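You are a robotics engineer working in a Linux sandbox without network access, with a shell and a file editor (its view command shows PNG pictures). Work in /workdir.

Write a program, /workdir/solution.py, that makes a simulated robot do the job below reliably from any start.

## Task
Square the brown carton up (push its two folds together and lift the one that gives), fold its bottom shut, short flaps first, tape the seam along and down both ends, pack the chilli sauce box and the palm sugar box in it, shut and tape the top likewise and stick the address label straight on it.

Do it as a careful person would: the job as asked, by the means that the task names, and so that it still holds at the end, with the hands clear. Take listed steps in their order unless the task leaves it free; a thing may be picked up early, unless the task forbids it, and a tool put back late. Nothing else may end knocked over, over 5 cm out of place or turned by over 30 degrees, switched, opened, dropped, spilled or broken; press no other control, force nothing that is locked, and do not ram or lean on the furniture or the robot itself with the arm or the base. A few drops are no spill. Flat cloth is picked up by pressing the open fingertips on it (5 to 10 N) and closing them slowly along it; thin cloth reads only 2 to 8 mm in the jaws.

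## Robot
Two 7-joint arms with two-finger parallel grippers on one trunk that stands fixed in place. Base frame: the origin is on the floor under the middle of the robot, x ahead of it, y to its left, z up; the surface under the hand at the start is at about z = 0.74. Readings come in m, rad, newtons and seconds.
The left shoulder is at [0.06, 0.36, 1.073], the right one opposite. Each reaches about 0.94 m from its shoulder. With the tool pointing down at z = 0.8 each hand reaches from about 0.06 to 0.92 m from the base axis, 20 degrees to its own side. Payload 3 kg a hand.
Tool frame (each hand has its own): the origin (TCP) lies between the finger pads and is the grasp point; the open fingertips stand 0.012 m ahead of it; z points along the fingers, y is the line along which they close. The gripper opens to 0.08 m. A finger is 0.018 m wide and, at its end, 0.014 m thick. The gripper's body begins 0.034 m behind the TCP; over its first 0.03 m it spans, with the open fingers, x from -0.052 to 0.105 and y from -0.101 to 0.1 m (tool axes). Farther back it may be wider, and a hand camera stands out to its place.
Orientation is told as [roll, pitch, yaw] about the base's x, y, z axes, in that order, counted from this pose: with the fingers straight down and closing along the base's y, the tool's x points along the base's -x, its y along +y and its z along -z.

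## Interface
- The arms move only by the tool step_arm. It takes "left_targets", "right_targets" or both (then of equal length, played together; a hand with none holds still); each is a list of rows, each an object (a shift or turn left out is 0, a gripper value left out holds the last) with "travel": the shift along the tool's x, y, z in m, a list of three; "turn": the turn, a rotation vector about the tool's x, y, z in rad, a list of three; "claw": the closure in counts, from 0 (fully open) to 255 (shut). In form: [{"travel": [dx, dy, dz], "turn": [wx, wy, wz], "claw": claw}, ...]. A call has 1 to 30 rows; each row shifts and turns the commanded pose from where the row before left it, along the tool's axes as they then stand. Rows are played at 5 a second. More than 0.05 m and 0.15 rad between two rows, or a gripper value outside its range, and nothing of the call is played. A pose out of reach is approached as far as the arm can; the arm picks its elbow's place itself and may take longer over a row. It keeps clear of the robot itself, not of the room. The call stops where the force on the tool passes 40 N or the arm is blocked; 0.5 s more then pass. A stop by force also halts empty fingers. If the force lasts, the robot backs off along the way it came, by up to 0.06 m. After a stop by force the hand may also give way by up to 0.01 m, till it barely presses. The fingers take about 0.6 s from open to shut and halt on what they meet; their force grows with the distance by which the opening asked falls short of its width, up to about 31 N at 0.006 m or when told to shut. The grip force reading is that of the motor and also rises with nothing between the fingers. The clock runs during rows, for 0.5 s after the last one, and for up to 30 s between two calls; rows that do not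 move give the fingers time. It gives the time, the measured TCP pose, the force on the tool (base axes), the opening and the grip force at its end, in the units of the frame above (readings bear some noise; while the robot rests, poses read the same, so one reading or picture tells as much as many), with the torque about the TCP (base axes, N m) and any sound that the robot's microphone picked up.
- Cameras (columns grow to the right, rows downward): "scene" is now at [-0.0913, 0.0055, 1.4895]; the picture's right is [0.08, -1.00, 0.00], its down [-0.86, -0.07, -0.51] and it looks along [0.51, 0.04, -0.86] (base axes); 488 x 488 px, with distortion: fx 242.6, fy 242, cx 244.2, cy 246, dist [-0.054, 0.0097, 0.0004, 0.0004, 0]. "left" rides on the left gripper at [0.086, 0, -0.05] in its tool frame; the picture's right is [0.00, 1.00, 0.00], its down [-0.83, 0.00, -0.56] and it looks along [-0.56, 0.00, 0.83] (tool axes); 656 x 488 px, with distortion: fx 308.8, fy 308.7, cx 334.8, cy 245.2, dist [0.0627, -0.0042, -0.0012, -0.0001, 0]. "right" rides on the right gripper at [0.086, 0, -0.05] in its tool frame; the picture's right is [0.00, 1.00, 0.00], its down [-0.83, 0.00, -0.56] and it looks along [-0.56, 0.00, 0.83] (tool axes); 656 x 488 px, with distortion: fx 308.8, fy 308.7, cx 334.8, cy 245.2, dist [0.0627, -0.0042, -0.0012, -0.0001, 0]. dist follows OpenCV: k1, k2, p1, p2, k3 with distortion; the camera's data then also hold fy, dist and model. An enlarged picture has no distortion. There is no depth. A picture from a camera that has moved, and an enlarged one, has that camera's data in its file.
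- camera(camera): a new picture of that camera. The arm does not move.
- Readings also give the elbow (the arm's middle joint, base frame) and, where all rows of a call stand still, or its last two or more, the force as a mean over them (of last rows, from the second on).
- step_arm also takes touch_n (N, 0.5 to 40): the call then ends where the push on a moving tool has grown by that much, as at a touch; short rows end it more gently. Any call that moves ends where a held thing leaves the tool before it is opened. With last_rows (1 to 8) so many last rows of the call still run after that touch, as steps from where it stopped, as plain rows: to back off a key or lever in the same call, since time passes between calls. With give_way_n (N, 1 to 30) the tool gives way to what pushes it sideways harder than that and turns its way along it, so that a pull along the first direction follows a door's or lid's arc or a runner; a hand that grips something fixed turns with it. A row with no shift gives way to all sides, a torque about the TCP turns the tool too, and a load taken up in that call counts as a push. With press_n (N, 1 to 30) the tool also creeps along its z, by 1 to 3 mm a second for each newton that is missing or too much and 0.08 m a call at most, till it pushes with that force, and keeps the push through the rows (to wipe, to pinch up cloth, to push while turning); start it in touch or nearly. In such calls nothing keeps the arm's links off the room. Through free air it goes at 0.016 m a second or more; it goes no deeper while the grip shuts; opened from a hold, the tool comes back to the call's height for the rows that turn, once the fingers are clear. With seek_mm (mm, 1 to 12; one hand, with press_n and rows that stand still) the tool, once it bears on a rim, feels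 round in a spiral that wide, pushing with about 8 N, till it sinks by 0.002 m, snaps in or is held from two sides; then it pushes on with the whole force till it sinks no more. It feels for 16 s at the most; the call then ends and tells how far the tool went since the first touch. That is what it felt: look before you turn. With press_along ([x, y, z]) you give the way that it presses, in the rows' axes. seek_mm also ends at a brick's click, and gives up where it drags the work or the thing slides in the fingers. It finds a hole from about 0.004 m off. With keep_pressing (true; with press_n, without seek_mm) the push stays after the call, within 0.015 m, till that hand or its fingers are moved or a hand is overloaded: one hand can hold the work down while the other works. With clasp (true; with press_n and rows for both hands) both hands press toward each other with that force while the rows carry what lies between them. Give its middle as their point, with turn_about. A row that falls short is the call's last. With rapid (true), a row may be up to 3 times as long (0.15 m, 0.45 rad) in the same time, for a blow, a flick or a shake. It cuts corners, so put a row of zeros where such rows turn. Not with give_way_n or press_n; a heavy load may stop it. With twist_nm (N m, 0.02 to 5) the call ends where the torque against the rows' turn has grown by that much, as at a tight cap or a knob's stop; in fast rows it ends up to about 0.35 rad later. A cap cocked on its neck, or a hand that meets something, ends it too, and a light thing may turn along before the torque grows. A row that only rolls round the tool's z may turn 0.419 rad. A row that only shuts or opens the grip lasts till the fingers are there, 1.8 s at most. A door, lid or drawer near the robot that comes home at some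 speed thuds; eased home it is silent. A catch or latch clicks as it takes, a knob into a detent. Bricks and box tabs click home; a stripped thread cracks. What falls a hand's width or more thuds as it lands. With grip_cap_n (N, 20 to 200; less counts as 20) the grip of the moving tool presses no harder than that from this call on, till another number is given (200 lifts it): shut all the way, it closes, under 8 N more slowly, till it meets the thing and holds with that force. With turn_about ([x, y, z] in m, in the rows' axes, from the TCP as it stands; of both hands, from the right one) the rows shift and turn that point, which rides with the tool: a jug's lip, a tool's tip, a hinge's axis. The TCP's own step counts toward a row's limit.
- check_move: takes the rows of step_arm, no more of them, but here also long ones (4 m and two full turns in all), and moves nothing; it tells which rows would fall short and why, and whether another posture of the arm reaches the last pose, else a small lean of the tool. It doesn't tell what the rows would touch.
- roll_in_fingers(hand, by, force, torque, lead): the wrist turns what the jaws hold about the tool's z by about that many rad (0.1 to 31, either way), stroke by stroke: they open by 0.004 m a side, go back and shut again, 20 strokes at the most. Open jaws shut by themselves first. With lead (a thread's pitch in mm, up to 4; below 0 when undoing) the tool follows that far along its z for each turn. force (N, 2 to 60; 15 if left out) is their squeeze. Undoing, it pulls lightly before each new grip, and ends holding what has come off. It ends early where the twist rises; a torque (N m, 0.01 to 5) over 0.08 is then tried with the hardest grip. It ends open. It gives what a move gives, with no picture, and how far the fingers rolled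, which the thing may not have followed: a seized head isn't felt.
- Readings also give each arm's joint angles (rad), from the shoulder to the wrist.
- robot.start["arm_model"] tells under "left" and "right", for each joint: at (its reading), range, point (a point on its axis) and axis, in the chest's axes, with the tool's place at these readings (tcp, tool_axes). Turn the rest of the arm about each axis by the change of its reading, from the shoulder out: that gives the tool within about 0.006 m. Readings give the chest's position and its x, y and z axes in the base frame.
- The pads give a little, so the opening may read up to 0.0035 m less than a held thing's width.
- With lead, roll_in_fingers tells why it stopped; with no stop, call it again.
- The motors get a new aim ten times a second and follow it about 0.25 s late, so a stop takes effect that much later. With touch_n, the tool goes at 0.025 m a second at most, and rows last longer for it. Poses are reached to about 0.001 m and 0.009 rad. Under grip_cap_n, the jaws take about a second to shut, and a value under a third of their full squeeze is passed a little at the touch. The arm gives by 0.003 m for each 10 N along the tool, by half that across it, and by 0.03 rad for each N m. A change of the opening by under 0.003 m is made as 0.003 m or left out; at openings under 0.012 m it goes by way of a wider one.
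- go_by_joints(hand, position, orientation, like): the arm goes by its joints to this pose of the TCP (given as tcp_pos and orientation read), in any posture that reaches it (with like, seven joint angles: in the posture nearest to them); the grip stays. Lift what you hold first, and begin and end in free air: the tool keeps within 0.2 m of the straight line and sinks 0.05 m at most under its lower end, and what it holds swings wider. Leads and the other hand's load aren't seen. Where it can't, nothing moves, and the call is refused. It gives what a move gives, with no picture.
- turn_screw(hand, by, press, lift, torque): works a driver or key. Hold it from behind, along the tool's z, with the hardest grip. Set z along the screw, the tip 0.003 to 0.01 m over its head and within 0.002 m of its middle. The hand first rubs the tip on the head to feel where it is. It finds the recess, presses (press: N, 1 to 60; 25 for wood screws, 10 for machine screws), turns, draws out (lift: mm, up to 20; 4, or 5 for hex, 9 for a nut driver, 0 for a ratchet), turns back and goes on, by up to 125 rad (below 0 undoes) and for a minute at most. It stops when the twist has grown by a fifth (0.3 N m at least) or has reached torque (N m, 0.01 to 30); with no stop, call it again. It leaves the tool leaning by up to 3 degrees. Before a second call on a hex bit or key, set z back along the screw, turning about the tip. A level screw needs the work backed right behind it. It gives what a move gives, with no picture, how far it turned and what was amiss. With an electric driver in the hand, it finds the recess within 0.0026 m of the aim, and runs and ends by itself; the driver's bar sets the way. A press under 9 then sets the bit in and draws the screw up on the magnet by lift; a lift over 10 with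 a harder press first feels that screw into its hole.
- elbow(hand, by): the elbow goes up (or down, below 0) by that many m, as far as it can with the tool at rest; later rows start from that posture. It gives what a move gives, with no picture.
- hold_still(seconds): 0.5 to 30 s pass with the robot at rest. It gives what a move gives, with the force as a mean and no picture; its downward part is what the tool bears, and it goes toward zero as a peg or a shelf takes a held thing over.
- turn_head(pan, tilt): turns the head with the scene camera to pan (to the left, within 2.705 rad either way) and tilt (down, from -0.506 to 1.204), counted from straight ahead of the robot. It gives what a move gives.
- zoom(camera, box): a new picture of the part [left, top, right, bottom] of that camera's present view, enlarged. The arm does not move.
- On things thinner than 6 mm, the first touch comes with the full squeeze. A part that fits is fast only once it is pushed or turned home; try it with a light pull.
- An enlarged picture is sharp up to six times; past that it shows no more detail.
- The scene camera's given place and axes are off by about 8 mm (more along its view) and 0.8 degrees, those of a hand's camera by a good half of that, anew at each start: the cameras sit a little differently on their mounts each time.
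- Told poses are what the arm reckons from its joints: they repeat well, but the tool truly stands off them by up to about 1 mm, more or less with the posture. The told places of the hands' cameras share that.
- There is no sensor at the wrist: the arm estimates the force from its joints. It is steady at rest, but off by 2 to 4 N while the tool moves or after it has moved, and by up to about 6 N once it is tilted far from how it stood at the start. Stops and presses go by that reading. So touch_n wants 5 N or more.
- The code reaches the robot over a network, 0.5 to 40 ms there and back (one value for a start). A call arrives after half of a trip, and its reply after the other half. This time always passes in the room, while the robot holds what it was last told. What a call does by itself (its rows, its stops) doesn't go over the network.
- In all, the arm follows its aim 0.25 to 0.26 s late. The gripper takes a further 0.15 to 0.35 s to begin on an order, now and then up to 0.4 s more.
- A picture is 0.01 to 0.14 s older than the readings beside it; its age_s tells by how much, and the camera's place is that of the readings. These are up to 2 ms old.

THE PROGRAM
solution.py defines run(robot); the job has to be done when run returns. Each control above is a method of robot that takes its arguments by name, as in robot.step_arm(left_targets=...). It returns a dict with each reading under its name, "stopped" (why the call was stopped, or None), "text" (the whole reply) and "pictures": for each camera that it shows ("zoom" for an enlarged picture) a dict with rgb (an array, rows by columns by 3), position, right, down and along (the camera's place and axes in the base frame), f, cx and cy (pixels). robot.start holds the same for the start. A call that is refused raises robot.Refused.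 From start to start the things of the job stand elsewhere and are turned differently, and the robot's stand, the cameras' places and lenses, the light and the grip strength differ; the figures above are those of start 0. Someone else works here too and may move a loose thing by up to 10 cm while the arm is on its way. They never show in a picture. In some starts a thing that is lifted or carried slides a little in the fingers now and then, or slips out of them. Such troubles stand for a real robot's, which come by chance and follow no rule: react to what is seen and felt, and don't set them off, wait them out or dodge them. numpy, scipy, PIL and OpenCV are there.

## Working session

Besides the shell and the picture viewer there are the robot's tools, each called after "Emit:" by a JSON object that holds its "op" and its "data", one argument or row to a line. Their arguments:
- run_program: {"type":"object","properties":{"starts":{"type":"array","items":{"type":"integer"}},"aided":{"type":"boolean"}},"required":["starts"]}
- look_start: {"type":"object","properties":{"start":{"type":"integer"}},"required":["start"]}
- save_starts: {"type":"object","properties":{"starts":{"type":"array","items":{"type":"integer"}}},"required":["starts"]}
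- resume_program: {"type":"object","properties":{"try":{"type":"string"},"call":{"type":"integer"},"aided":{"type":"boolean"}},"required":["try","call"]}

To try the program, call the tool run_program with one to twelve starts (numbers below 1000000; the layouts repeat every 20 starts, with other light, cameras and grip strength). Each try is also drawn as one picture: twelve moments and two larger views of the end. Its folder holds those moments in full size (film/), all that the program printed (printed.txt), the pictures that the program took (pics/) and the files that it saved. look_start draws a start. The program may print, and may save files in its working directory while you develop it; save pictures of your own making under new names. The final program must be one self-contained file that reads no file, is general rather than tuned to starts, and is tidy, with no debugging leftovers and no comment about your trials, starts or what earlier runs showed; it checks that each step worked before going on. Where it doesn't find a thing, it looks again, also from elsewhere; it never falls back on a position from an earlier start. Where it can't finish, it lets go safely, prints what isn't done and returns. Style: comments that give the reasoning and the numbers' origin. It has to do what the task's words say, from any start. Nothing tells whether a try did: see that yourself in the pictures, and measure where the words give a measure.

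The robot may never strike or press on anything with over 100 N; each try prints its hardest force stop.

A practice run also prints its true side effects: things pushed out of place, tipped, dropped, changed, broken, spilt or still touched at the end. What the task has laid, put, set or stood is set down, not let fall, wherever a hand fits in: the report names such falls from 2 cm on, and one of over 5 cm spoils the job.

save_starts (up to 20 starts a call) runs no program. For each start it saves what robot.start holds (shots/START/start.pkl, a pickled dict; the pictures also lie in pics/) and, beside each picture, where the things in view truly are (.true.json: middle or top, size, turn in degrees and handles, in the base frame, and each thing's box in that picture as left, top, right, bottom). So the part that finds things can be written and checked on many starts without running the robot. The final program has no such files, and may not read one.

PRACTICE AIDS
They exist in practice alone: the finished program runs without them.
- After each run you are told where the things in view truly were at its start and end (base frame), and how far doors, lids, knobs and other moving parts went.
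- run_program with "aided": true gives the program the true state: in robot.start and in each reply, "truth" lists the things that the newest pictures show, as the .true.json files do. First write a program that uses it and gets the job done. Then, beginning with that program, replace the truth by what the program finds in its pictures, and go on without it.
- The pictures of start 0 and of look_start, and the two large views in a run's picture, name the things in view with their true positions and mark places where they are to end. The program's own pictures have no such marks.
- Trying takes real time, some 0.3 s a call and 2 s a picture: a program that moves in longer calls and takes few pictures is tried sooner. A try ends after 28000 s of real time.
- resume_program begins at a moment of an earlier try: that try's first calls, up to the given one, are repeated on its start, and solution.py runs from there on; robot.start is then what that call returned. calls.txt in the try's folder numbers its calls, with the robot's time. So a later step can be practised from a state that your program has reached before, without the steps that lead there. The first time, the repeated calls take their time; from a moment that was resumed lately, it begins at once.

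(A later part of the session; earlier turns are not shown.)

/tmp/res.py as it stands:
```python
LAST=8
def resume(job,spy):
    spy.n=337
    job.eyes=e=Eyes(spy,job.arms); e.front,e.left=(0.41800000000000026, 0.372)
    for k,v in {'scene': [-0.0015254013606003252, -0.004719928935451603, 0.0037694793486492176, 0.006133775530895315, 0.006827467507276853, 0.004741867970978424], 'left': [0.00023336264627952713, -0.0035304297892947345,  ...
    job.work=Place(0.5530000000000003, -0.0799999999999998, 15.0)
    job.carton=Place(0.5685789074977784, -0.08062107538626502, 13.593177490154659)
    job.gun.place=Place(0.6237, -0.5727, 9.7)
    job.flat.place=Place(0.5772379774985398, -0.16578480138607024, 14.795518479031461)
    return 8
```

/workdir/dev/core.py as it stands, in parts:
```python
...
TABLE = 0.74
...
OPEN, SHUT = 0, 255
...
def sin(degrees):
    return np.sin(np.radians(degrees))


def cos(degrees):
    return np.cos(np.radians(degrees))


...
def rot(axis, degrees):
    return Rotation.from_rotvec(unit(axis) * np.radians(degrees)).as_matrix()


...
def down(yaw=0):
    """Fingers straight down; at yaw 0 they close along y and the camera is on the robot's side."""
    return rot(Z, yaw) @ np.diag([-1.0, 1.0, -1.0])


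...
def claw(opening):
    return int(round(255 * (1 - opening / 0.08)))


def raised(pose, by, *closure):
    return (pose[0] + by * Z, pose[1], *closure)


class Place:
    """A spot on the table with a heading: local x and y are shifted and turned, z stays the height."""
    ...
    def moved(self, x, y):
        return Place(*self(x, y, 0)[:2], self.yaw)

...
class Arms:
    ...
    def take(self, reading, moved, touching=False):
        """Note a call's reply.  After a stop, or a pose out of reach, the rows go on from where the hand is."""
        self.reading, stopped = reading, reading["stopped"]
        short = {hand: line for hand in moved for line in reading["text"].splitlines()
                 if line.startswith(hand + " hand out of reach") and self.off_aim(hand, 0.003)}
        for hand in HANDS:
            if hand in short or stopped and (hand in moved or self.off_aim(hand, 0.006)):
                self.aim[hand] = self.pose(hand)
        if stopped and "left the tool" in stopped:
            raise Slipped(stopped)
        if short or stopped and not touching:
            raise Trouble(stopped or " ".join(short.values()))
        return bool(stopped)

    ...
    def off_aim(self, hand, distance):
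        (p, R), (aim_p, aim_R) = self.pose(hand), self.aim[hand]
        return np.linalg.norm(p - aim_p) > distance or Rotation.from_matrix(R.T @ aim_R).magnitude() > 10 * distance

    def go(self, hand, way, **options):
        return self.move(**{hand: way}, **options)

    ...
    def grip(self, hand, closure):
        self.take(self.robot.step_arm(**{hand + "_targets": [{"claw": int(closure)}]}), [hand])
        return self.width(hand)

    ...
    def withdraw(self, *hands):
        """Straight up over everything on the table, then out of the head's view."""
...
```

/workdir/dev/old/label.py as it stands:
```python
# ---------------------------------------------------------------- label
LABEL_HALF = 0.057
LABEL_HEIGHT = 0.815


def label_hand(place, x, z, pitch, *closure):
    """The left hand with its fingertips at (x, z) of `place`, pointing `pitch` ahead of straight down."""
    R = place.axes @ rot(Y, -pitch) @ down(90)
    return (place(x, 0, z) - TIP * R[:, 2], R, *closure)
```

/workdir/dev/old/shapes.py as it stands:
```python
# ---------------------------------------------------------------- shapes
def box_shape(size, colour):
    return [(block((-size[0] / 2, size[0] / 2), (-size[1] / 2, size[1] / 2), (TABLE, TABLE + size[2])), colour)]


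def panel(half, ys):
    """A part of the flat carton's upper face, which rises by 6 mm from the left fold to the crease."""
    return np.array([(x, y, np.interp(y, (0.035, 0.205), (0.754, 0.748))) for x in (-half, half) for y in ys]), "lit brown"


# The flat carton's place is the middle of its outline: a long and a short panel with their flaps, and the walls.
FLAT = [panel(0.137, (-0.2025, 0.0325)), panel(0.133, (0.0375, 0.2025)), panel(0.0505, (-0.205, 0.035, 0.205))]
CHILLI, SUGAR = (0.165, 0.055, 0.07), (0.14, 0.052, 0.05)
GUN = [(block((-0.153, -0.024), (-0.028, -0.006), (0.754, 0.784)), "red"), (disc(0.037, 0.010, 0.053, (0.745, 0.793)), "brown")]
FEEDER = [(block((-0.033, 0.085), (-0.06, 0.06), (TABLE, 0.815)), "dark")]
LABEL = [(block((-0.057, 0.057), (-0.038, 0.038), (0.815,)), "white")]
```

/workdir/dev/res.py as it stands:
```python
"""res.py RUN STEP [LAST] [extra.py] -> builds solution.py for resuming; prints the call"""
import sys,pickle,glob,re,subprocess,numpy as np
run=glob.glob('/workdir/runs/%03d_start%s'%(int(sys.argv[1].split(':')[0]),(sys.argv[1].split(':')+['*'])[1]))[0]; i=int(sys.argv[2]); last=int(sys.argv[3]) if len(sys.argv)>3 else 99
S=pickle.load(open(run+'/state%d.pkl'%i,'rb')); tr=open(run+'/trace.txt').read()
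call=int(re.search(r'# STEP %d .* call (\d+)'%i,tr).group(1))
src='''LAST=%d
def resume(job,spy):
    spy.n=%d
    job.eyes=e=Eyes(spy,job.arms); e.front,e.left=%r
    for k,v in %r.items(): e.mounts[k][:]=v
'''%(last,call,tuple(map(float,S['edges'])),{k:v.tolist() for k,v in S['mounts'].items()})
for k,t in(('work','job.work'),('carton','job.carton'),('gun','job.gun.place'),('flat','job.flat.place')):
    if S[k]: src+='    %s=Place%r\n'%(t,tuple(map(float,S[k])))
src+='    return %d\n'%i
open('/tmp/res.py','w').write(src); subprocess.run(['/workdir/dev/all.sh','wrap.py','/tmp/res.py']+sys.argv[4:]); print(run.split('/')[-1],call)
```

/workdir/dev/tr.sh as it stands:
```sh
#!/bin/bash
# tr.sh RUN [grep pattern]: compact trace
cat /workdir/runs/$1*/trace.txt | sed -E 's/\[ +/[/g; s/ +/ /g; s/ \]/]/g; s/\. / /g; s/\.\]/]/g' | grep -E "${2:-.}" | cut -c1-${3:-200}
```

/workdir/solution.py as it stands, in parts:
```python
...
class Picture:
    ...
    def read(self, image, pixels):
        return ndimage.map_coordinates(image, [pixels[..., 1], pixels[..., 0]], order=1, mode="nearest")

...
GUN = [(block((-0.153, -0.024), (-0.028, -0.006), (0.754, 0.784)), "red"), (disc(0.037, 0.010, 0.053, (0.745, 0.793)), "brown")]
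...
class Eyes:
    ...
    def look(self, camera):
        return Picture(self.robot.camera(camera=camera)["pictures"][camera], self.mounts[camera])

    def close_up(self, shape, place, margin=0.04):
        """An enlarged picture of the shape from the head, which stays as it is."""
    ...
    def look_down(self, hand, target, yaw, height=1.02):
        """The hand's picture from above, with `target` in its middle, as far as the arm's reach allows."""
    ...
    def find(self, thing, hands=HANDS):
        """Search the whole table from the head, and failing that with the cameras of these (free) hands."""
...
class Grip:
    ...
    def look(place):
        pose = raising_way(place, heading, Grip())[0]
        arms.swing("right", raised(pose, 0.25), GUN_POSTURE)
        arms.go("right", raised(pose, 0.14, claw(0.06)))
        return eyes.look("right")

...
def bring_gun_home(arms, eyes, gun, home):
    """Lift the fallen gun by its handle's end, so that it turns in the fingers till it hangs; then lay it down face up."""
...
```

Emit:
{"op": "resume_program", "data": {
  "try": "083_start24",
  "call": 337,
  "aided": true
}}

```text
start 24: the program ran to its end; ended at 592 s after 24 calls; force stops 0; side effects: kit carton back top is still touched; kit carton front top is still touched; picture: runs/084_start24/film.png
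truly, at the start (base frame, m): brown carton middle [0.605, -0.145, 0.742], turned -90.0 degrees; chilli sauce box middle [0.504, 0.037, 0.775], turned -7.0 degrees; brown carton inside top [0.56, -0.145, 0.828], turned -90.0 degrees; palm sugar box middle [0.49, 0.192, 0.765], turned -154.0 degrees; address label middle [0.725, 0.105, 0.815], turned -90.0 degrees; brown carton back wall middle [0.605, -0.315, 0.752], turned to 178.0 degrees (shut 90.0, open 0.0); brown carton back top flap middle [0.699, -0.315, 0.752], turned to 0.0 degrees (shut 90.0, open 0.0); brown carton back bottom flap middle [0.511, -0.315, 0.752], turned to 0.0 degrees (shut 90.0, open 0.0); label feeder middle [0.751, 0.105, 0.777], turned -90.0 degrees; brown carton left wall middle [0.605, -0.11, 0.749], turned to 2.0 degrees (shut 90.0, open 0.0); brown carton front top flap middle [0.699, -0.145, 0.742], turned to 0.0 degrees (shut 90.0, open 0.0); brown carton front bottom flap middle [0.511, -0.145, 0.742], turned to 0.0 degrees (shut 90.0, open 0.0); brown carton left top flap middle [0.695, -0.11, 0.749], turned to 0.0 degrees (shut 90.0, open 0.0); brown carton left bottom flap middle [0.515, -0.11, 0.749], turned to 0.0 degrees (shut 90.0, open 0.0); red tape gun middle [0.624, -0.571, 0.769], turned 10.0 degrees; leaflet middle [0.964, -0.23, 0.873], turned -90.0 degrees
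truly, at the end (base frame, m): brown carton middle [0.481, -0.104, 0.792], turned 104.0 degrees; chilli sauce box middle [0.621, -0.085, 0.782], turned -76.0 degrees; palm sugar box middle [0.538, -0.104, 0.772], turned 105.0 degrees; address label middle [0.725, 0.105, 0.815], turned -90.0 degrees; brown carton right top flap middle [0.548, -0.003, 0.839], turned to 89.6 degrees (shut 90.0, open 0.0); brown carton right wall middle [0.536, 0.038, 0.792], turned to 87.8 degrees (shut 90.0, open 0.0); brown carton back top flap middle [0.607, -0.067, 0.846], turned to 86.3 degrees (shut 90.0, open 0.0); brown carton front top flap middle [0.523, -0.093, 0.846], turned to 85.4 degrees (shut 90.0, open 0.0); brown carton right bottom flap middle [0.548, -0.003, 0.745], turned to 89.7 degrees (shut 90.0, open 0.0); brown carton back wall middle [0.648, -0.056, 0.792], turned to 92.2 degrees (shut 90.0, open 0.0); brown carton front bottom flap middle [0.523, -0.093, 0.742], turned to 90.0 degrees (shut 90.0, open 0.0); red tape gun middle [0.623, -0.572, 0.769], turned 9.0 degrees; label feeder middle [0.751, 0.105, 0.777], turned -90.0 degrees
truly, parts that move: brown carton back wall turns from 90 (shut) to 0 (open) degrees: 178 at the start, 92.2 to 178 on the way, 92.2 at the end; brown carton back top flap turns from 90 (shut) to 0 (open) degrees: 0 at the start, -87.2 to 88.9 on the way, 86.3 at the end; brown carton back bottom flap turns from 90 (shut) to 0 (open) degrees: 0 at the start, 0 to 90 on the way, 90 at the end; brown carton left wall turns from 90 (shut) to 0 (open) degrees: 2 at the start, 2 to 87.8 on the way, 87.8 at the end; brown carton front top flap turns from 90 (shut) to 0 (open) degrees: 0 at the start, -89.8 to 88.4 on the way, 85.4 at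 the end; brown carton front bottom flap turns from 90 (shut) to 0 (open) degrees: 0 at the start, 0 to 90 on the way, 90 at the end; brown carton left top flap turns from 90 (shut) to 0 (open) degrees: 0 at the start, 0 to 89.7 on the way, 89.7 at the end; brown carton left bottom flap turns from 90 (shut) to 0 (open) degrees: 0 at the start, 0 to 89.7 on the way, 89.7 at the end
home? (0.6281, -0.5726, 8.9 deg) True
SPY 361  :0 stopped in row 4 (right hand): the held thing left the tool; the commanded pose is now the measured one []
TROUBLE call 361 stopped in row 4 (right hand): the held thing left the tool; the commanded pose is now the measured one [('extra', 1400), ('go', 195), ('move', 162), ('take', 175)]
```

```bash
cd /workdir/dev; ./tr.sh 084 | cut -c1-220; ./tr.sh 083 "^33[0-7]" | cut -c1-150; ls ../runs/084_start24/pics ../runs/084_start24/film | tr '\n' ' '
```

```text
338 555 turn __init__:538 
339 camera __init__:539 scene
340 camera find pictures:566 scene
341 zoom find:578 scene
# find gun (0.5629, -0.5901, -47.1 deg) 0.76
342 556 step bring_gun_home approach:614 r[0.45 -0.5 1.08] F[-2 0 -0] w0.0601 q[-0.3 -0.4 -0.1 2.5 -0 1.1 0.1] 
343 557 step approach look_down:560 r[0.495 -0.517 1.001] F[-2 0 1] w0.0601 q[-0.3 -0.2 -0 2.4 -0 0.9 0.5] 
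344 camera approach look_down:561 right
# approach gun (0.5632, -0.5906, -47.1 deg) err 2.7 0.5 0.9 0.74
345 559 step bring_gun_home:1004 r[0.461 -0.504 0.81] F[1 -0 1] w0.0499 q[-0.3 0.2 -0 2.6 0 0.3 0.4] 
346 561 step bring_gun_home:1005 r[0.461 -0.505 0.774] F[0 1 1] w0.0499 q[-0.3 0.3 -0 2.6 0.1 0.2 0.4] 
347 563 step bring_gun_home:1005 r[0.461 -0.505 0.774] F[0 -1 -0] w0.0220 q[-0.3 0.3 -0 2.6 0.1 0.2 0.4] 
348 567 step bring_gun_home:1007 r[0.588 -0.644 1.021] F[0 1 -4] w0.0220 q[-0.4 0.2 -0.1 1.9 0 1 0.3] 
349 570 step bring_gun_home:1012 r[0.702 -0.576 1.057] F[0 0 -4] w0.0220 q[-0.3 0.4 0 1.5 -0 1.2 -0.5] 
350 577 step bring_gun_home:1019 r[0.406 -0.627 0.834] F[-4 -1 -1] w0.0220 q[-0.8 0.2 0.1 2.6 -0 0.3 -0.8] 
351 579 step bring_gun_home:1019 r[0.497 -0.611 0.775] F[-1 -0 6] w0.0220 q[-0.6 0.5 0.1 2.4 -0.1 0.3 -0.6] 
352 580 step bring_gun_home:1020 r[0.497 -0.611 0.776] F[1 -1 -0] w0.0499 q[-0.6 0.5 0.1 2.4 -0.1 0.3 -0.6] 
353 582 step withdraw:217 r[0.496 -0.611 1.049] F[-1 0 -1] w0.0499 q[-0.6 -0.1 0.1 2.3 0 1 -0.7] 
354 584 go_b withdraw:218 r[0.45 -0.499 1.08] F[-1 0 -1] w0.0499 q[-0.2 -0.4 -0.1 2.5 -0.1 1.1 -0.3] 
355 camera find pictures:566 scene
356 zoom find:578 scene
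# find gun (0.6281, -0.5726, 8.9 deg) err 2.8 -2.1 -1.1 0.90
357 585 step :0 r[0.45 -0.5 1.08] F[-1 0 -0] w0.0499 q[-0.2 -0.4 -0.1 2.5 -0.1 1.1 -0.3] 
358 587 step :0 r[0.501 -0.611 0.804] F[-2 1 0] w0.0499 q[-0.3 0.4 -0.2 2.4 0.2 0.4 -0.8] 
359 588 step :0 r[0.5 -0.61 0.774] F[-0 -1 -2] w0.0499 q[-0.3 0.5 -0.2 2.3 0.2 0.3 -0.9] 
360 590 step :0 r[0.5 -0.61 0.774] F[-1 -1 -2] w0.0220 q[-0.3 0.5 -0.2 2.3 0.2 0.3 -0.9] 
361 592 step :0 r[0.495 -0.611 0.837] F[1 -1 -1] w0.0000 q[-0.3 0.3 -0.2 2.4 0.2 0.5 -0.8] stopped in row 4 (right hand): the held thing left the tool; the commanded pose is now the measured one
330 543 step shut_flaps:885 r[0.583 -0.152 0.862] F[-3 -1 5] w0.0598 q[-0.8 0.8 1.1 2.2 -0.7 0.7 -1.1] 
331 544 step shut_flaps:887 l[0.476 -0.001 0.9] F[-1 -2 2] w0.0000 q[-1.2 -0.6 2 2.3 2.5 0.2 -1.8] 
332 546 step shut_flaps hold_seam:895 l[0.537 0.018 0.868] F[-0 -0 2] w0.0596 q[-1.6 -0.6 2.2 2.2 1.3 0.7 -1.6] 
333 547 step shut_flaps hold_seam:897 l[0.536 0.018 0.861] F[-0 0 9] w0.0592 q[-1.6 -0.6 2.2 2.2 1.3 0.7 -1.6] 
334 548 step shut_flaps:889 r[0.591 -0.182 0.939] F[-1 -0 -1] w0.0601 q[-1 0.7 1.3 2.1 -0.6 0.9 -1.2] 
335 549 step withdraw:217 r[0.591 -0.183 1.052] F[-2 -2 -1] w0.0601 q[-1.1 0.6 1.6 2.1 -0.4 1.1 -1.2] 
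336 553 go_b withdraw:218 r[0.449 -0.5 1.08] F[1 0 -1] w0.0601 q[-0.2 -0.4 -0.1 2.5 -0.1 1.1 -0.3] 
337 zoom loc locate:618 scene
../runs/084_start24/film: 00_402s.png 01_425s.png 02_448s.png 03_448s.png 04_475s.png 05_501s.png 06_530s.png 07_555s.png 08_555s.png 09_555s.png 10_584s.png 11_592s.png  ../runs/084_start24/pics: 390_zoom.json 390_zoom.png 392_scene.json 392_scene.png 393_scene.json 393_scene.png 394_zoom.json 394_zoom.png 397_right.json 397_right.png 408_scene.json 408_scene.png 409_zoom.json 409_zoom.png 
```

```bash
cd /workdir/dev; python3 - <<'E'
s=open('core.py').read()
s=s.replace("            if hand in short or stopped and (hand in moved or self.off_aim(hand, 0.006)):","            if hand in short or stopped:")
open('core.py','w').write(s)
E
cat > /tmp/x.py <<'E'
def extra(job,spy):
    arms,eyes,gun=job.arms,job.eyes,job.gun; home=Place(0.624,-0.571,10); L=0.287
    def hand(p): return P(-0.133+L*(1-cos(p)),-0.017,TABLE+L*sin(p)+0.034*cos(p)),down(P.yaw)
    for _ in range(3):
      try:
        eyes.find(gun,['right']); P=gun.place
        arms.go('right',[raised(hand(0),.2,claw(.05)),raised(hand(0),.03)]); arms.go('right',hand(0),step=.005); arms.grip('right',SHUT)
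        arms.go('right',[hand(p) for p in range(10,80,10)],step=.02)
        S=Place(0.45,-0.5,10); high=TABLE+L+.03
        arms.go('right',[(S(0,0,high),down(10)),(S(0,0,high),rot(S.axes@Y,40)@down(10))],step=.03); eyes.close_up(GUN,S,0.25)
        arms.go('right',[(S(L*cos(p)+0.0004*(90-p),0,TABLE+L*sin(p)+.034*cos(p)),rot(S.axes@Y,p/2)@down(10)) for p in(80,70,60,45,30,15,0)],step=.02)
        break
      except Slipped: arms.withdraw('right')
    arms.grip('right',claw(.05)); arms.withdraw('right')
    eyes.close_up(GUN,S.moved(.15,0),0.1); eyes.look_down('right',S(.15,0,0),10,1.0)
    arms.go('right',(S(.17,0,0.95),rot(S.axes@Y,34)@down(10))); eyes.look('right')
    arms.withdraw('right')
    eyes.find(gun,['right']); print('over?',gun.place,gun.shape is GUN)
    bring_gun_home(arms,eyes,gun,home); arms.withdraw('right'); eyes.find(gun,['right']); print('home?',gun.place,gun.shape is GUN)
E
python3 res.py 83 8 8 /tmp/x.py; sed -i 's/spy.n=337/spy.n=356/' ../solution.py
```

```text
1412 /workdir/solution.py
083_start24 337
```

Emit:
{"op": "resume_program", "data": {
  "try": "084_start24",
  "call": 356,
  "aided": true
}}

```text
start 24: the program ran to its end; ended at 604 s after 11 calls; force stops 1, the hardest at 45 N; side effects: kit carton back top is still touched; kit carton front top is still touched; kit tape gun is still touched; picture: runs/085_start24/film.png
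truly, at the start (base frame, m): brown carton middle [0.605, -0.145, 0.742], turned -90.0 degrees; chilli sauce box middle [0.504, 0.037, 0.775], turned -7.0 degrees; brown carton inside top [0.56, -0.145, 0.828], turned -90.0 degrees; palm sugar box middle [0.49, 0.192, 0.765], turned -154.0 degrees; address label middle [0.725, 0.105, 0.815], turned -90.0 degrees; brown carton back wall middle [0.605, -0.315, 0.752], turned to 178.0 degrees (shut 90.0, open 0.0); brown carton back top flap middle [0.699, -0.315, 0.752], turned to 0.0 degrees (shut 90.0, open 0.0); brown carton back bottom flap middle [0.511, -0.315, 0.752], turned to 0.0 degrees (shut 90.0, open 0.0); label feeder middle [0.751, 0.105, 0.777], turned -90.0 degrees; brown carton left wall middle [0.605, -0.11, 0.749], turned to 2.0 degrees (shut 90.0, open 0.0); brown carton front top flap middle [0.699, -0.145, 0.742], turned to 0.0 degrees (shut 90.0, open 0.0); brown carton front bottom flap middle [0.511, -0.145, 0.742], turned to 0.0 degrees (shut 90.0, open 0.0); brown carton left top flap middle [0.695, -0.11, 0.749], turned to 0.0 degrees (shut 90.0, open 0.0); brown carton left bottom flap middle [0.515, -0.11, 0.749], turned to 0.0 degrees (shut 90.0, open 0.0); red tape gun middle [0.624, -0.571, 0.769], turned 10.0 degrees; leaflet middle [0.964, -0.23, 0.873], turned -90.0 degrees
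truly, at the end (base frame, m): brown carton middle [0.481, -0.104, 0.792], turned 104.0 degrees; brown carton right top flap middle [0.548, -0.003, 0.839], turned to 89.6 degrees (shut 90.0, open 0.0); brown carton right wall middle [0.536, 0.038, 0.792], turned to 87.8 degrees (shut 90.0, open 0.0); brown carton back top flap middle [0.607, -0.067, 0.846], turned to 85.8 degrees (shut 90.0, open 0.0); brown carton front top flap middle [0.523, -0.093, 0.847], turned to 85.0 degrees (shut 90.0, open 0.0); brown carton right bottom flap middle [0.548, -0.003, 0.745], turned to 89.7 degrees (shut 90.0, open 0.0); brown carton back wall middle [0.648, -0.056, 0.792], turned to 92.2 degrees (shut 90.0, open 0.0); red tape gun middle [0.848, -0.416, 0.821], turned 10.0 degrees; brown carton left top flap middle [0.582, -0.157, 0.839], turned to 89.6 degrees (shut 90.0, open 0.0); brown carton left wall middle [0.594, -0.198, 0.792], turned to 87.8 degrees (shut 90.0, open 0.0); label feeder middle [0.751, 0.105, 0.777], turned -90.0 degrees; leaflet middle [1.011, -0.204, 0.873], turned -78.0 degrees
truly, parts that move: brown carton back wall turns from 90 (shut) to 0 (open) degrees: 178 at the start, 92.2 to 178 on the way, 92.2 at the end; brown carton back top flap turns from 90 (shut) to 0 (open) degrees: 0 at the start, 0 to 88.9 on the way, 85.8 at the end; brown carton back bottom flap turns from 90 (shut) to 0 (open) degrees: 0 at the start, 0 to 0 on the way, 0 at the end; brown carton left wall turns from 90 (shut) to 0 (open) degrees: 2 at the start, 2 to 87.8 on the way, 87.8 at the end; brown carton front top flap turns from 90 (shut) to 0 (open) degrees: 0 at the start, 0 to 88.4 on the way, 85 at the end; brown carton front bottom flap turns from 90 (shut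) to 0 (open) degrees: 0 at the start, 0 to 0 on the way, 0 at the end; brown carton left top flap turns from 90 (shut) to 0 (open) degrees: 0 at the start, 0 to 89.7 on the way, 89.6 at the end; brown carton left bottom flap turns from 90 (shut) to 0 (open) degrees: 0 at the start, 0 to 0 on the way, 0 at the end
SPY 367  :0 stopped in row 22 (right hand): the force on the tool passed its limit at 45 N (the readings are from after the stop); the commanded pose is now the measured one ['stops so far: 1, the hardest at 45 N']
TROUBLE call 367 stopped in row 22 (right hand): the force on the tool passed its limit at 45 N (the readings are from after the stop); the commanded pose is now the measured one [('extra', 1402), ('go', 195), ('move', 162), ('take', 177)]
```

```bash
cd /workdir/dev; wc -l *.py *.sh; cat all.sh; cat job.py
```

```text
    88 base.py
    69 boxes.py
   179 carton.py
    31 clr.py
   218 core.py
    46 dbg.py
    57 dry.py
    40 e1.py
    65 e2.py
    49 e3.py
   112 eyes.py
    92 flaps.py
   157 gun.py
   119 job.py
    41 kin.py
    39 label.py
    19 lib.py
    13 mont.py
    50 plan.py
    15 res.py
    22 shapes.py
   220 sight.py
    14 sq.py
    11 sq17.py
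    44 sweep.py
    18 truth.py
    44 vis.py
    78 wrap.py
     2 all.sh
     3 mk.sh
     3 tr.sh
  1958 total
#!/bin/bash
cd /workdir/dev; ./mk.sh core.py sight.py shapes.py plan.py eyes.py carton.py flaps.py gun.py boxes.py label.py job.py "$@"
# ---------------------------------------------------------------- the job
class Job:
    def __init__(self, robot):
        self.robot, self.arms = robot, Arms(robot)
        self.flat = Thing("flat carton", [FLAT], range(-90, 90, 4), FLAT_ROUGH)
        self.gun = Thing("tape gun", [GUN, GUN_OVER], range(-180, 180, 6))
        self.label = Thing("address label", [LABEL], range(-60, 61, 5), LABEL_ROUGH)
        self.chilli, self.sugar = Box("chilli sauce box", CHILLI, "red"), Box("palm sugar box", SUGAR, "yellow")
        self.eyes = self.work = self.carton = None

    def steps(self):
        return [("make room for the carton", self.make_room),
                ("square the carton up", self.square_up),
                ("fold its bottom shut", lambda: self.shut(RIM_BOTTOM_UP)),
                ("tape its bottom", lambda: self.tape(RIM_BOTTOM_UP)),
                ("turn it upright", self.turn_upright),
                ("pack the chilli sauce box", lambda: self.pack(self.chilli, 1, 18, 0.8205)),
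                ("pack the palm sugar box", lambda: self.pack(self.sugar, -1, 9, 0.808)),
                ("fold its top shut", lambda: self.shut(RIM_UPRIGHT)),
                ("tape its top", lambda: self.tape(RIM_UPRIGHT)),
                ("stick the label on", self.stick_label)]

    def see_carton(self, shape, state, near=None):
        self.arms.withdraw()
        self.carton = self.eyes.locate(shape, near or self.carton, state)

    def make_room(self):
        """Park the boxes and slide the carton to the work place, one at a time, looking afresh after each."""
        self.arms.withdraw()
        self.eyes = eyes = Eyes(self.robot, self.arms)
        eyes.calibrate(self.flat)
        for _ in range(8):
            for thing in (self.flat, self.gun, self.label, self.chilli, self.sugar):
                eyes.find(thing)
            fixed = footprint(FEEDER, self.label.place) + self.gun.footprint()
            best = choose_work_place(eyes.front, fixed)
            if not (self.work and self.work.near(best, 0.025, 6)):
                self.work = best
            goal = self.work.moved(0, -0.085)  # the flat carton's middle, with its lower long wall on the work place
            way = [footprint(FLAT_ROUGH, self.flat.place.toward(goal, share))[0] for share in np.linspace(0, 1, 5)]
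            for box, other, room in ((self.sugar, self.chilli, WORK_ROOM), (self.chilli, self.sugar, WORK_ROOM + WRIST_ROOM)):
                taken = placed(self.work, room) + way
                if gap(box.footprint(), taken) < 0.005:
                    spot = choose_parking(box, taken, fixed + other.footprint(), eyes.front, eyes.left)
                    if not box.place.near(spot, 0.02, 180):
                        try:
                            park_box(self.arms, eyes, box, spot)
                        except Slipped:
                            self.arms.withdraw("left")
                        break
            else:
                if self.flat.place.near(goal, 0.008, 2):
                    return
                slide_flat(self.arms, self.flat.place, goal)
                self.arms.withdraw()
        raise Trouble("the work place does not come clear")

    def square_up(self):
        self.carton = self.flat.place.moved(0, 0.085)
        square_up(self.arms, self.carton)
        self.see_carton(LYING, "opened", self.carton.moved(0, -0.025))
        stand_bottom_up(self.arms, self.carton, self.work)
        self.see_carton(open_shape(RIM_BOTTOM_UP), "standing on its flaps", self.work)
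        spread(self.arms, self.carton, RIM_BOTTOM_UP, both=False)
        self.see_carton(open_shape(RIM_BOTTOM_UP, (0, 45)), "standing with its far flap spread")

    def shut(self, rim):
        shut_flaps(self.arms, self.carton, rim, both=rim == RIM_UPRIGHT)
        self.arms.withdraw("right")
        self.carton = self.eyes.locate(carton_shape(rim + BOARD), self.carton, "shut")

    def tape(self, rim):
        """One strip up the right end and along the seam; then the carton is turned round for the other end."""
        shape = carton_shape(rim + BOARD)
        self.strip(rim, 0.112)
        self.see_carton(shape, "held shut by the tape")
        turn_round(self.arms, self.carton, self.work, rim + BOARD)
        self.see_carton(shape, "turned round", self.work)
        hold_seam(self.arms, self.carton, rim, 0.004)
        self.strip(rim, -0.06)
        self.see_carton(shape, "held shut by the tape")

    def strip(self, rim, until):
        arms, eyes = self.arms, self.eyes
        if not self.gun.place:
            eyes.find(self.gun, ["right"])
        take_gun(arms, eyes, self.gun, self.carton.yaw)
        lay_strip(arms, self.carton, rim, see_grip(arms, eyes), until)
        put_gun(arms, self.gun.place, self.carton.yaw, see_grip(arms, eyes))
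        if not tape_lies(arms, eyes, self.carton, rim, 0.05):
            print("TAPE NOT SEEN")

    def turn_upright(self):
        stand_upright(self.arms, self.carton, self.work)
        self.see_carton(open_shape(RIM_UPRIGHT), "upright", self.work)
        spread(self.arms, self.carton, RIM_UPRIGHT, both=True)
        self.see_carton(open_shape(RIM_UPRIGHT, (45, 45)), "upright with its flaps spread")

    def pack(self, box, *how):
        self.eyes.find(box)
        pack_box(self.arms, self.eyes, box, self.carton, *how)
        if not packed(self.eyes, box, self.carton):
            print("NOT PACKED")
        self.see_carton(open_shape(RIM_UPRIGHT, (45, 45)), "upright with its flaps spread")

    def stick_label(self):
        arms, eyes, top = self.arms, self.eyes, RIM_UPRIGHT + BOARD
        room = placed(eyes.find(self.label), LABEL_ROOM)
        clear = next(place for y in np.arange(0, 1, 0.01) for place in [self.carton.changed(0, -y, 0)]
                     if gap(footprint(carton_shape(top), place), room) > 0.01)
        if not clear.near(self.carton, 0.005, 1):
            swivel(arms, self.carton, clear, HALF_LONG + BOARD, top)
            self.see_carton(carton_shape(top), "clear of the feeder", clear)
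        spot = self.carton.moved(0.045, 0).turned(-90)  # on the far flap, which carries all of it
        take_label(arms, eyes, self.label)
        lay_label(arms, spot, top)
        press_label(arms, spot, top)
        eyes.look_down("left", spot.origin, spot.yaw, 1.05)
        arms.withdraw()
```

```bash
cd /workdir/dev; cat core.py; cat gun.py
```

```text
import cv2
import numpy as np
from scipy import ndimage, optimize
from scipy.spatial.transform import Rotation

X, Y, Z = np.eye(3)
HANDS = ("left", "right")
TABLE = 0.74
TIP = 0.012  # the fingertips stand this far ahead of the TCP
OPEN, SHUT = 0, 255


class Trouble(Exception):
    """A step did not come out as it should."""


class Slipped(Trouble):
    """The held thing left the fingers."""


# ---------------------------------------------------------------- geometry

def sin(degrees):
    return np.sin(np.radians(degrees))


def cos(degrees):
    return np.cos(np.radians(degrees))


def unit(v):
    return np.asarray(v, float) / np.linalg.norm(v)


def rot(axis, degrees):
    return Rotation.from_rotvec(unit(axis) * np.radians(degrees)).as_matrix()


def wrap(degrees, period=360):
    return (degrees + period / 2) % period - period / 2


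def at_height(p, z):
    return np.array([p[0], p[1], z])


def down(yaw=0):
    """Fingers straight down; at yaw 0 they close along y and the camera is on the robot's side."""
    return rot(Z, yaw) @ np.diag([-1.0, 1.0, -1.0])


def leaning(outward, lean):
    """Wrist leant `lean` degrees toward the level direction `outward`, camera on that side."""
    z = -cos(lean) * Z - sin(lean) * outward
    x = cos(lean) * outward - sin(lean) * Z
    return np.column_stack([x, np.cross(z, x), z])


def claw(opening):
    return int(round(255 * (1 - opening / 0.08)))


def raised(pose, by, *closure):
    return (pose[0] + by * Z, pose[1], *closure)


class Place:
    """A spot on the table with a heading: local x and y are shifted and turned, z stays the height."""

    def __init__(self, x, y, yaw=0.0):
        self.origin = np.array([x, y, 0.0])
        self.yaw = yaw
        self.axes = rot(Z, yaw)

    def __call__(self, *p):
        return self.origin + self.axes @ np.ravel(p)

    def points(self, local):
        return self.origin + local @ self.axes.T

    def local(self, p):
        return (np.asarray(p) - self.origin) @ self.axes

    def way(self, poses):
        return [(self(p), self.axes @ R, *rest) for p, R, *rest in poses]

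    def toward(self, other, share):
        spot = self.origin + share * (other.origin - self.origin)
        return Place(*spot[:2], self.yaw + share * (other.yaw - self.yaw))

    def changed(self, x, y, yaw):
        return Place(self.origin[0] + x, self.origin[1] + y, self.yaw + yaw)

    def moved(self, x, y):
        return Place(*self(x, y, 0)[:2], self.yaw)

    def turned(self, degrees):
        return self.changed(0, 0, degrees)

    def near(self, other, distance, degrees):
        return np.linalg.norm(self.origin - other.origin) < distance and abs(wrap(self.yaw - other.yaw)) < degrees

    def __repr__(self):
        return f"({self.origin[0]:.4f}, {self.origin[1]:.4f}, {self.yaw:.1f} deg)"


# ---------------------------------------------------------------- motion
REST = {"left": (np.array([0.42, 0.33, 1.08]), down()), "right": (np.array([0.45, -0.50, 1.08]), down())}
ELBOW_UP = (0, -0.1, 0, 2.4, 0, 0.85, 0)


class Arms:
    """Turns poses in the base frame into the relative rows of step_arm."""

    def __init__(self, robot):
        self.robot = robot
        self.reading = robot.start
        self.aim = {hand: self.pose(hand) for hand in HANDS}

    def pose(self, hand):
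        turn = Rotation.from_euler("xyz", self.reading[hand + "_orientation"]).as_matrix()
        return np.array(self.reading[hand + "_tcp_pos"]), turn @ down()

    def force(self, hand):
        return np.array(self.reading[hand + "_contact_force"])

    def width(self, hand):
        return self.reading[hand + "_width"]

    def heard(self, sound):
        return any(sound in line for line in self.reading["text"].splitlines() if line.startswith("heard"))

    def move(self, left=None, right=None, step=0.045, turn=0.14, **options):
        """Go through the poses (position, axes[, claw]) in straight lines, both hands in step.

        `step` (m) and `turn` (rad) are the longest row, at 5 rows a second.  Returns True where
        an asked-for touch ended the move; any other stop, or falling short, raises Trouble.
        """
        ways = {hand: way if isinstance(way, list) else [way]
                for hand, way in zip(HANDS, (left, right)) if way is not None}
        rows = {hand: [] for hand in ways}
        poses = {hand: [self.aim[hand]] for hand in ways}
        for goals in zip(*ways.values()):
            legs = []
            for hand, goal in zip(ways, goals):
                p, R = poses[hand][-1]
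                legs.append((hand, p, R, goal[0] - p, Rotation.from_matrix(R.T @ goal[1]).as_rotvec(), goal[2:]))
            count = max(max(np.linalg.norm(leg[3]) / step, np.linalg.norm(leg[4]) / turn) for leg in legs)
            count = max(1, int(np.ceil(count - 1e-6)))
            for hand, p, R, shift, spin, closure in legs:
                for i in range(1, count + 1):
                    row = {"travel": (poses[hand][-1][1].T @ shift / count).tolist(), "turn": (spin / count).tolist()}
                    if closure and i == 1:
                        row["claw"] = int(closure[0])
                    rows[hand].append(row)
                    poses[hand].append((p + shift * i / count, R @ Rotation.from_rotvec(spin * i / count).as_matrix()))
        total = len(next(iter(rows.values())))
        for first in range(0, total, 30):
            for hand in ways:
                self.aim[hand] = poses[hand][min(first + 30, total)]
            reading = self.robot.step_arm(**{hand + "_targets": rows[hand][first:first + 30] for hand in ways}, **options)
            if self.take(reading, ways, "touch_n" in options):
                return True
        return False

    def take(self, reading, moved, touching=False):
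        """Note a call's reply.  After a stop, or a pose out of reach, the rows go on from where the hand is."""
        self.reading, stopped = reading, reading["stopped"]
        short = {hand: line for hand in moved for line in reading["text"].splitlines()
                 if line.startswith(hand + " hand out of reach") and self.off_aim(hand, 0.003)}
        for hand in HANDS:
            if hand in short or stopped:
                self.aim[hand] = self.pose(hand)
        if stopped and "left the tool" in stopped:
            raise Slipped(stopped)
        if short or stopped and not touching:
            raise Trouble(stopped or " ".join(short.values()))
        return bool(stopped)

    def swing(self, hand, pose, like):
        """Go by the joints, into the posture nearest to `like`, so that what follows starts well within their range."""
        turn = Rotation.from_matrix(pose[1] @ down().T).as_euler("xyz")
        try:
            reading = self.robot.go_by_joints(hand=hand, position=pose[0].tolist(), orientation=turn.tolist(), like=list(like))
        except self.robot.Refused as refusal:
            raise Trouble(str(refusal))
        self.take(reading, [hand])
        self.aim[hand] = self.pose(hand)

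    def off_aim(self, hand, distance):
        (p, R), (aim_p, aim_R) = self.pose(hand), self.aim[hand]
        return np.linalg.norm(p - aim_p) > distance or Rotation.from_matrix(R.T @ aim_R).magnitude() > 10 * distance

    def go(self, hand, way, **options):
        return self.move(**{hand: way}, **options)

    def shifted(self, hand, by, *closure):
        p, R = self.aim[hand]
        return (p + by, R, *closure)

    def shift(self, hand, by, **options):
        return self.go(hand, self.shifted(hand, by), **options)

    def grip(self, hand, closure):
        self.take(self.robot.step_arm(**{hand + "_targets": [{"claw": int(closure)}]}), [hand])
        return self.width(hand)

    def rest(self, seconds=0.5):
        self.take(self.robot.hold_still(seconds=seconds), [])

    def withdraw(self, *hands):
        """Straight up over everything on the table, then out of the head's view."""
        for hand in hands or HANDS:
            p, R = self.aim[hand]
            if np.linalg.norm(p - REST[hand][0]) > 0.005:
                if p[2] < 1.05:
                    self.go(hand, (at_height(p, 1.05), R))
                self.swing(hand, REST[hand], ELBOW_UP)
# ---------------------------------------------------------------- tape gun
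# The gun's own axes: u from the handle to the roller, v across (it tapes toward -v), w up as it lies.
GUN_MID = 0.769
HANDLE_WIDTH = 0.022
ROLLER = np.array([0.1415, -0.0495, 0.0])
GUN_TOE = np.array([0.1535, -0.0495, -0.029])
GUN_POSTURE = (0.3, 0.7, -0.8, 2.3, 2.2, 0.9, 0.8)  # elbow inward: the wrist then has the range for the gun's half turn


class Grip:
    """How the right hand holds the handle: the TCP's u, and the fingers' slant from -w toward u.

    The camera is on the w side.  Beyond about 45 degrees the handle's end would meet the palm.
    """

    def __init__(self, along=-0.095, slant=43, pose=None):
        self.along, self.slant, self.pose = along, slant, pose
        self.tcp, self.axes = np.array([along, -0.017, 0.005]), rot(Y, -slant) @ down(180)

    def hand(self, point, where, axes):
        """The hand's pose that has the gun's `point` at `where`, with the gun's axes as given."""
        return where + axes @ (self.tcp - point), axes @ self.axes

    def points(self, local):
        return self.pose[0] + (local - GUN_MID * Z - self.tcp) @ self.axes @ self.pose[1].T

    def changed(self, along, _, slant):
        return Grip(self.along + along, self.slant + slant, self.pose)


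def see_grip(arms, eyes):
    """The gun may have slid in the fingers; the hand's camera sees that by the roll's edge and width."""
    picture = eyes.look("right")
    grip, share = max((fit([picture], GUN, Grip(slant=slant, pose=arms.pose("right")), (0.015, 0.01, 0.005, 0.003))
                       for slant in range(29, 60, 7)), key=lambda result: result[1])
    if arms.width("right") < HANDLE_WIDTH / 2 or share < 0.25:
        raise Slipped("the gun is no longer held upright")
    return grip


def raising_way(gun, heading, grip):
    """From the gun lying at `gun` to upright, its toe on the table for as long as it would droop."""
    toe = gun(*GUN_TOE[:2], TABLE + 0.0005)
    pivot = np.array([min(toe[0], 0.68), toe[1], toe[2]])
    way = []
    for pitch, swing, slide, lift in (
            (0, 0, 0, 0), (10, 0, 0.3, 0), (18, 0.03, 0.7, 0), (26, 0.08, 1, 0), (33, 0.15, 1, 0), (40, 0.23, 1, 0), (48, 0.31, 1, 0), (55, 0.4, 1, 0),
            (62, 0.48, 1, 0), (69, 0.56, 1, 0.001), (76, 0.68, 1, 0.008), (83, 0.82, 1, 0.02), (90, 1, 1, 0.04)):
        axes = rot(Z, gun.yaw + swing * (heading + 180 - gun.yaw)) @ rot(Y, pitch)
        way.append(grip.hand(GUN_TOE, toe + slide * (pivot - toe) + lift * Z, axes))
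    return way


def take_gun(arms, eyes, gun, heading):
    def look(place):
        pose = raising_way(place, heading, Grip())[0]
        arms.swing("right", raised(pose, 0.25), GUN_POSTURE)
        arms.go("right", raised(pose, 0.14, claw(0.06)))
        return eyes.look("right")

    for _ in range(3):
        (p, R), *way = raising_way(eyes.approach("right", gun, look), heading, Grip())
        arms.go("right", (p + 0.035 * Z, R))
        if not arms.go("right", (p, R), step=0.005, touch_n=12) and abs(arms.grip("right", SHUT) - HANDLE_WIDTH) < 0.003:
            return arms.go("right", way, step=0.03)
        arms.grip("right", OPEN)
        arms.withdraw("right")
        eyes.find(gun, ["right"])
    raise Trouble("the gun's handle does not come between the fingers")


def put_gun(arms, home, heading, grip):
    arms.go("right", raising_way(home, heading, grip)[::-1], step=0.03)
    arms.grip("right", claw(0.06))
    arms.withdraw("right")


def bring_gun_home(arms, eyes, gun, home):
    """Lift the fallen gun by its handle's end, so that it turns in the fingers till it hangs; then lay it down face up."""
    end, length = -0.133, 0.287  # the TCP's u, which lets the handle's end pass the palm, and from there to the toe
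    side = 1 if gun.shape is GUN else -1

    def hand(place, yaw, pitch=0):
        return place(side * (end + length * (1 - cos(pitch))), -0.017, TABLE + length * sin(pitch) + 0.034 * cos(pitch)), down(yaw)

    def grip_yaw(place):
        yaw = wrap(place.yaw - 80) + 80  # the wrist reaches from -100 to 175 degrees
        return yaw if yaw < 175 else yaw - 180

    def look(place):
        yaw = grip_yaw(place)
        arms.go("right", (arms.aim["right"][0], down(yaw / 2)))
        return eyes.look_down("right", place.origin, yaw, 1.0)

    place = eyes.approach("right", gun, look)
    yaw = grip_yaw(place)
    arms.go("right", [raised(hand(place, yaw), 0.22, claw(0.05)), raised(hand(place, yaw), 0.035)])
    if arms.go("right", hand(place, yaw), step=0.005, touch_n=12) or abs(arms.grip("right", SHUT) - HANDLE_WIDTH) > 0.003:
        raise Slipped("the gun's handle does not come between the fingers")
    arms.go("right", [hand(place, yaw, pitch) for pitch in range(10, 80, 10)], step=0.02)
    last_yaw = home.yaw if abs(wrap(yaw - place.yaw)) < 90 else 175
    laid = home if last_yaw == home.yaw else home.turned(-5 - home.yaw)
    spot = laid.moved(0.70 - laid.origin[0], -0.017)
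    high = TABLE + length + 0.03
    arms.go("right", [(at_height(arms.aim["right"][0], high), down(yaw)), (spot(0, 0, high), down((yaw + last_yaw) / 2)),
                      (spot(0, 0, high), down(last_yaw))], step=0.03)
    # The tilted hand swings the toe ahead; the hand then draws back a little faster than the gun tips, so the toe trails.
    way = [(spot(0, 0, high), rot(spot.axes @ Y, -40) @ down(last_yaw))]
    for pitch in (80, 70, 60, 45, 30, 15):
        way.append((spot(-length * cos(pitch) - 0.0008 * (90 - pitch), 0, TABLE + length * sin(pitch) + 0.034 * cos(pitch)),
                    rot(spot.axes @ Y, 7.5 - pitch / 2) @ down(last_yaw)))
    arms.go("right", way + [(laid(end, -0.017, GUN_MID + z), down(last_yaw)) for z in (0.03, 0.005)], step=0.02)
    arms.grip("right", claw(0.05))


def lay_strip(arms, carton, rim, grip, until):
    """Roll the tape up the right end wall, over the edge and along the seam to y = `until`."""
    def roll(*points, step):
        """Each point: the roller's axis along the seam and over the top, and the handle's lean ahead of upright."""
        arms.go("right", carton.way([
            grip.hand(ROLLER, np.array([0, y, rim + 2 * BOARD + z]),
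                      np.column_stack([(0, -sin(lean), -cos(lean)), (0, -cos(lean), sin(lean)), -X]))
            for y, z, lean in points]), step=step)

    # The roller (radius 12 mm) comes up to the wall in small steps, till the tape is heard to take: the carton is too
    # light for a harder push.  At -62 degrees the roller is what touches first.
    wall = -(HALF_LONG + BOARD + 0.012)
    roll((wall - 0.03, -0.04, -30), (wall - 0.015, -0.04, -62), step=0.03)
    for y in np.arange(wall - 0.006, wall + 0.012, 0.0015):
        roll((y, -0.04, -62), step=0.0015)
        if arms.heard("rip"):
            break
    roll((y + 0.0005, -0.035, -62), (y + 0.0005, 0, -62), step=0.004)
    roll((y, 0.014, -55), (y + 0.008, 0.02, -25), (-0.120, 0.018, 5), step=0.015)
    for z in (0.009, 0.007, 0.005):
        roll((-0.120, 0.018, 5), (-0.120, z, 5), step=0.003)
        roll((-0.06, z, 5), step=0.01)
        if arms.heard("rip"):
            break
        roll((-0.06, 0.018, 5), step=0.01)
    else:
        until = -0.06
    if until > -0.06:  # the tape now holds the flaps, so the left hand can make way
        arms.go("left", [arms.shifted("left", carton.axes @ (0, 0.02, 0.05)), (carton(0, 0.42, rim + 0.125), carton.axes @ leaning(Y, 20))])
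        roll((until, z, 5), step=0.012)
    roll((until, 0.03, 0), (min(until - 0.13, -0.2), 0.04, -10), step=0.025)


def tape_lies(arms, eyes, carton, rim, until):
    """Whether the tape, a deeper orange than the board, runs from 40 mm down the right end along the seam to `until`."""
    arms.go("right", carton.way([(np.array([0, -0.21, rim + 0.12]), leaning(-Y, 11), OPEN)]))
    picture = eyes.look("right")
    arms.withdraw("right")
    line = [(-HALF_LONG - BOARD, rim - z) for z in (0.04, 0.028, 0.016)] + [(y, rim + BOARD) for y in np.arange(-0.11, until, 0.01)]
    across = np.array([[(x, y, z) for x in (-0.045, -0.011, 0.011, 0.045)] for y, z in line])
    depth = picture.read(picture.chroma.sum(2), picture.project(carton.points(across)))
    return np.all(np.abs(depth @ (-0.5, 0.5, 0.5, -0.5)) > 0.12)
```

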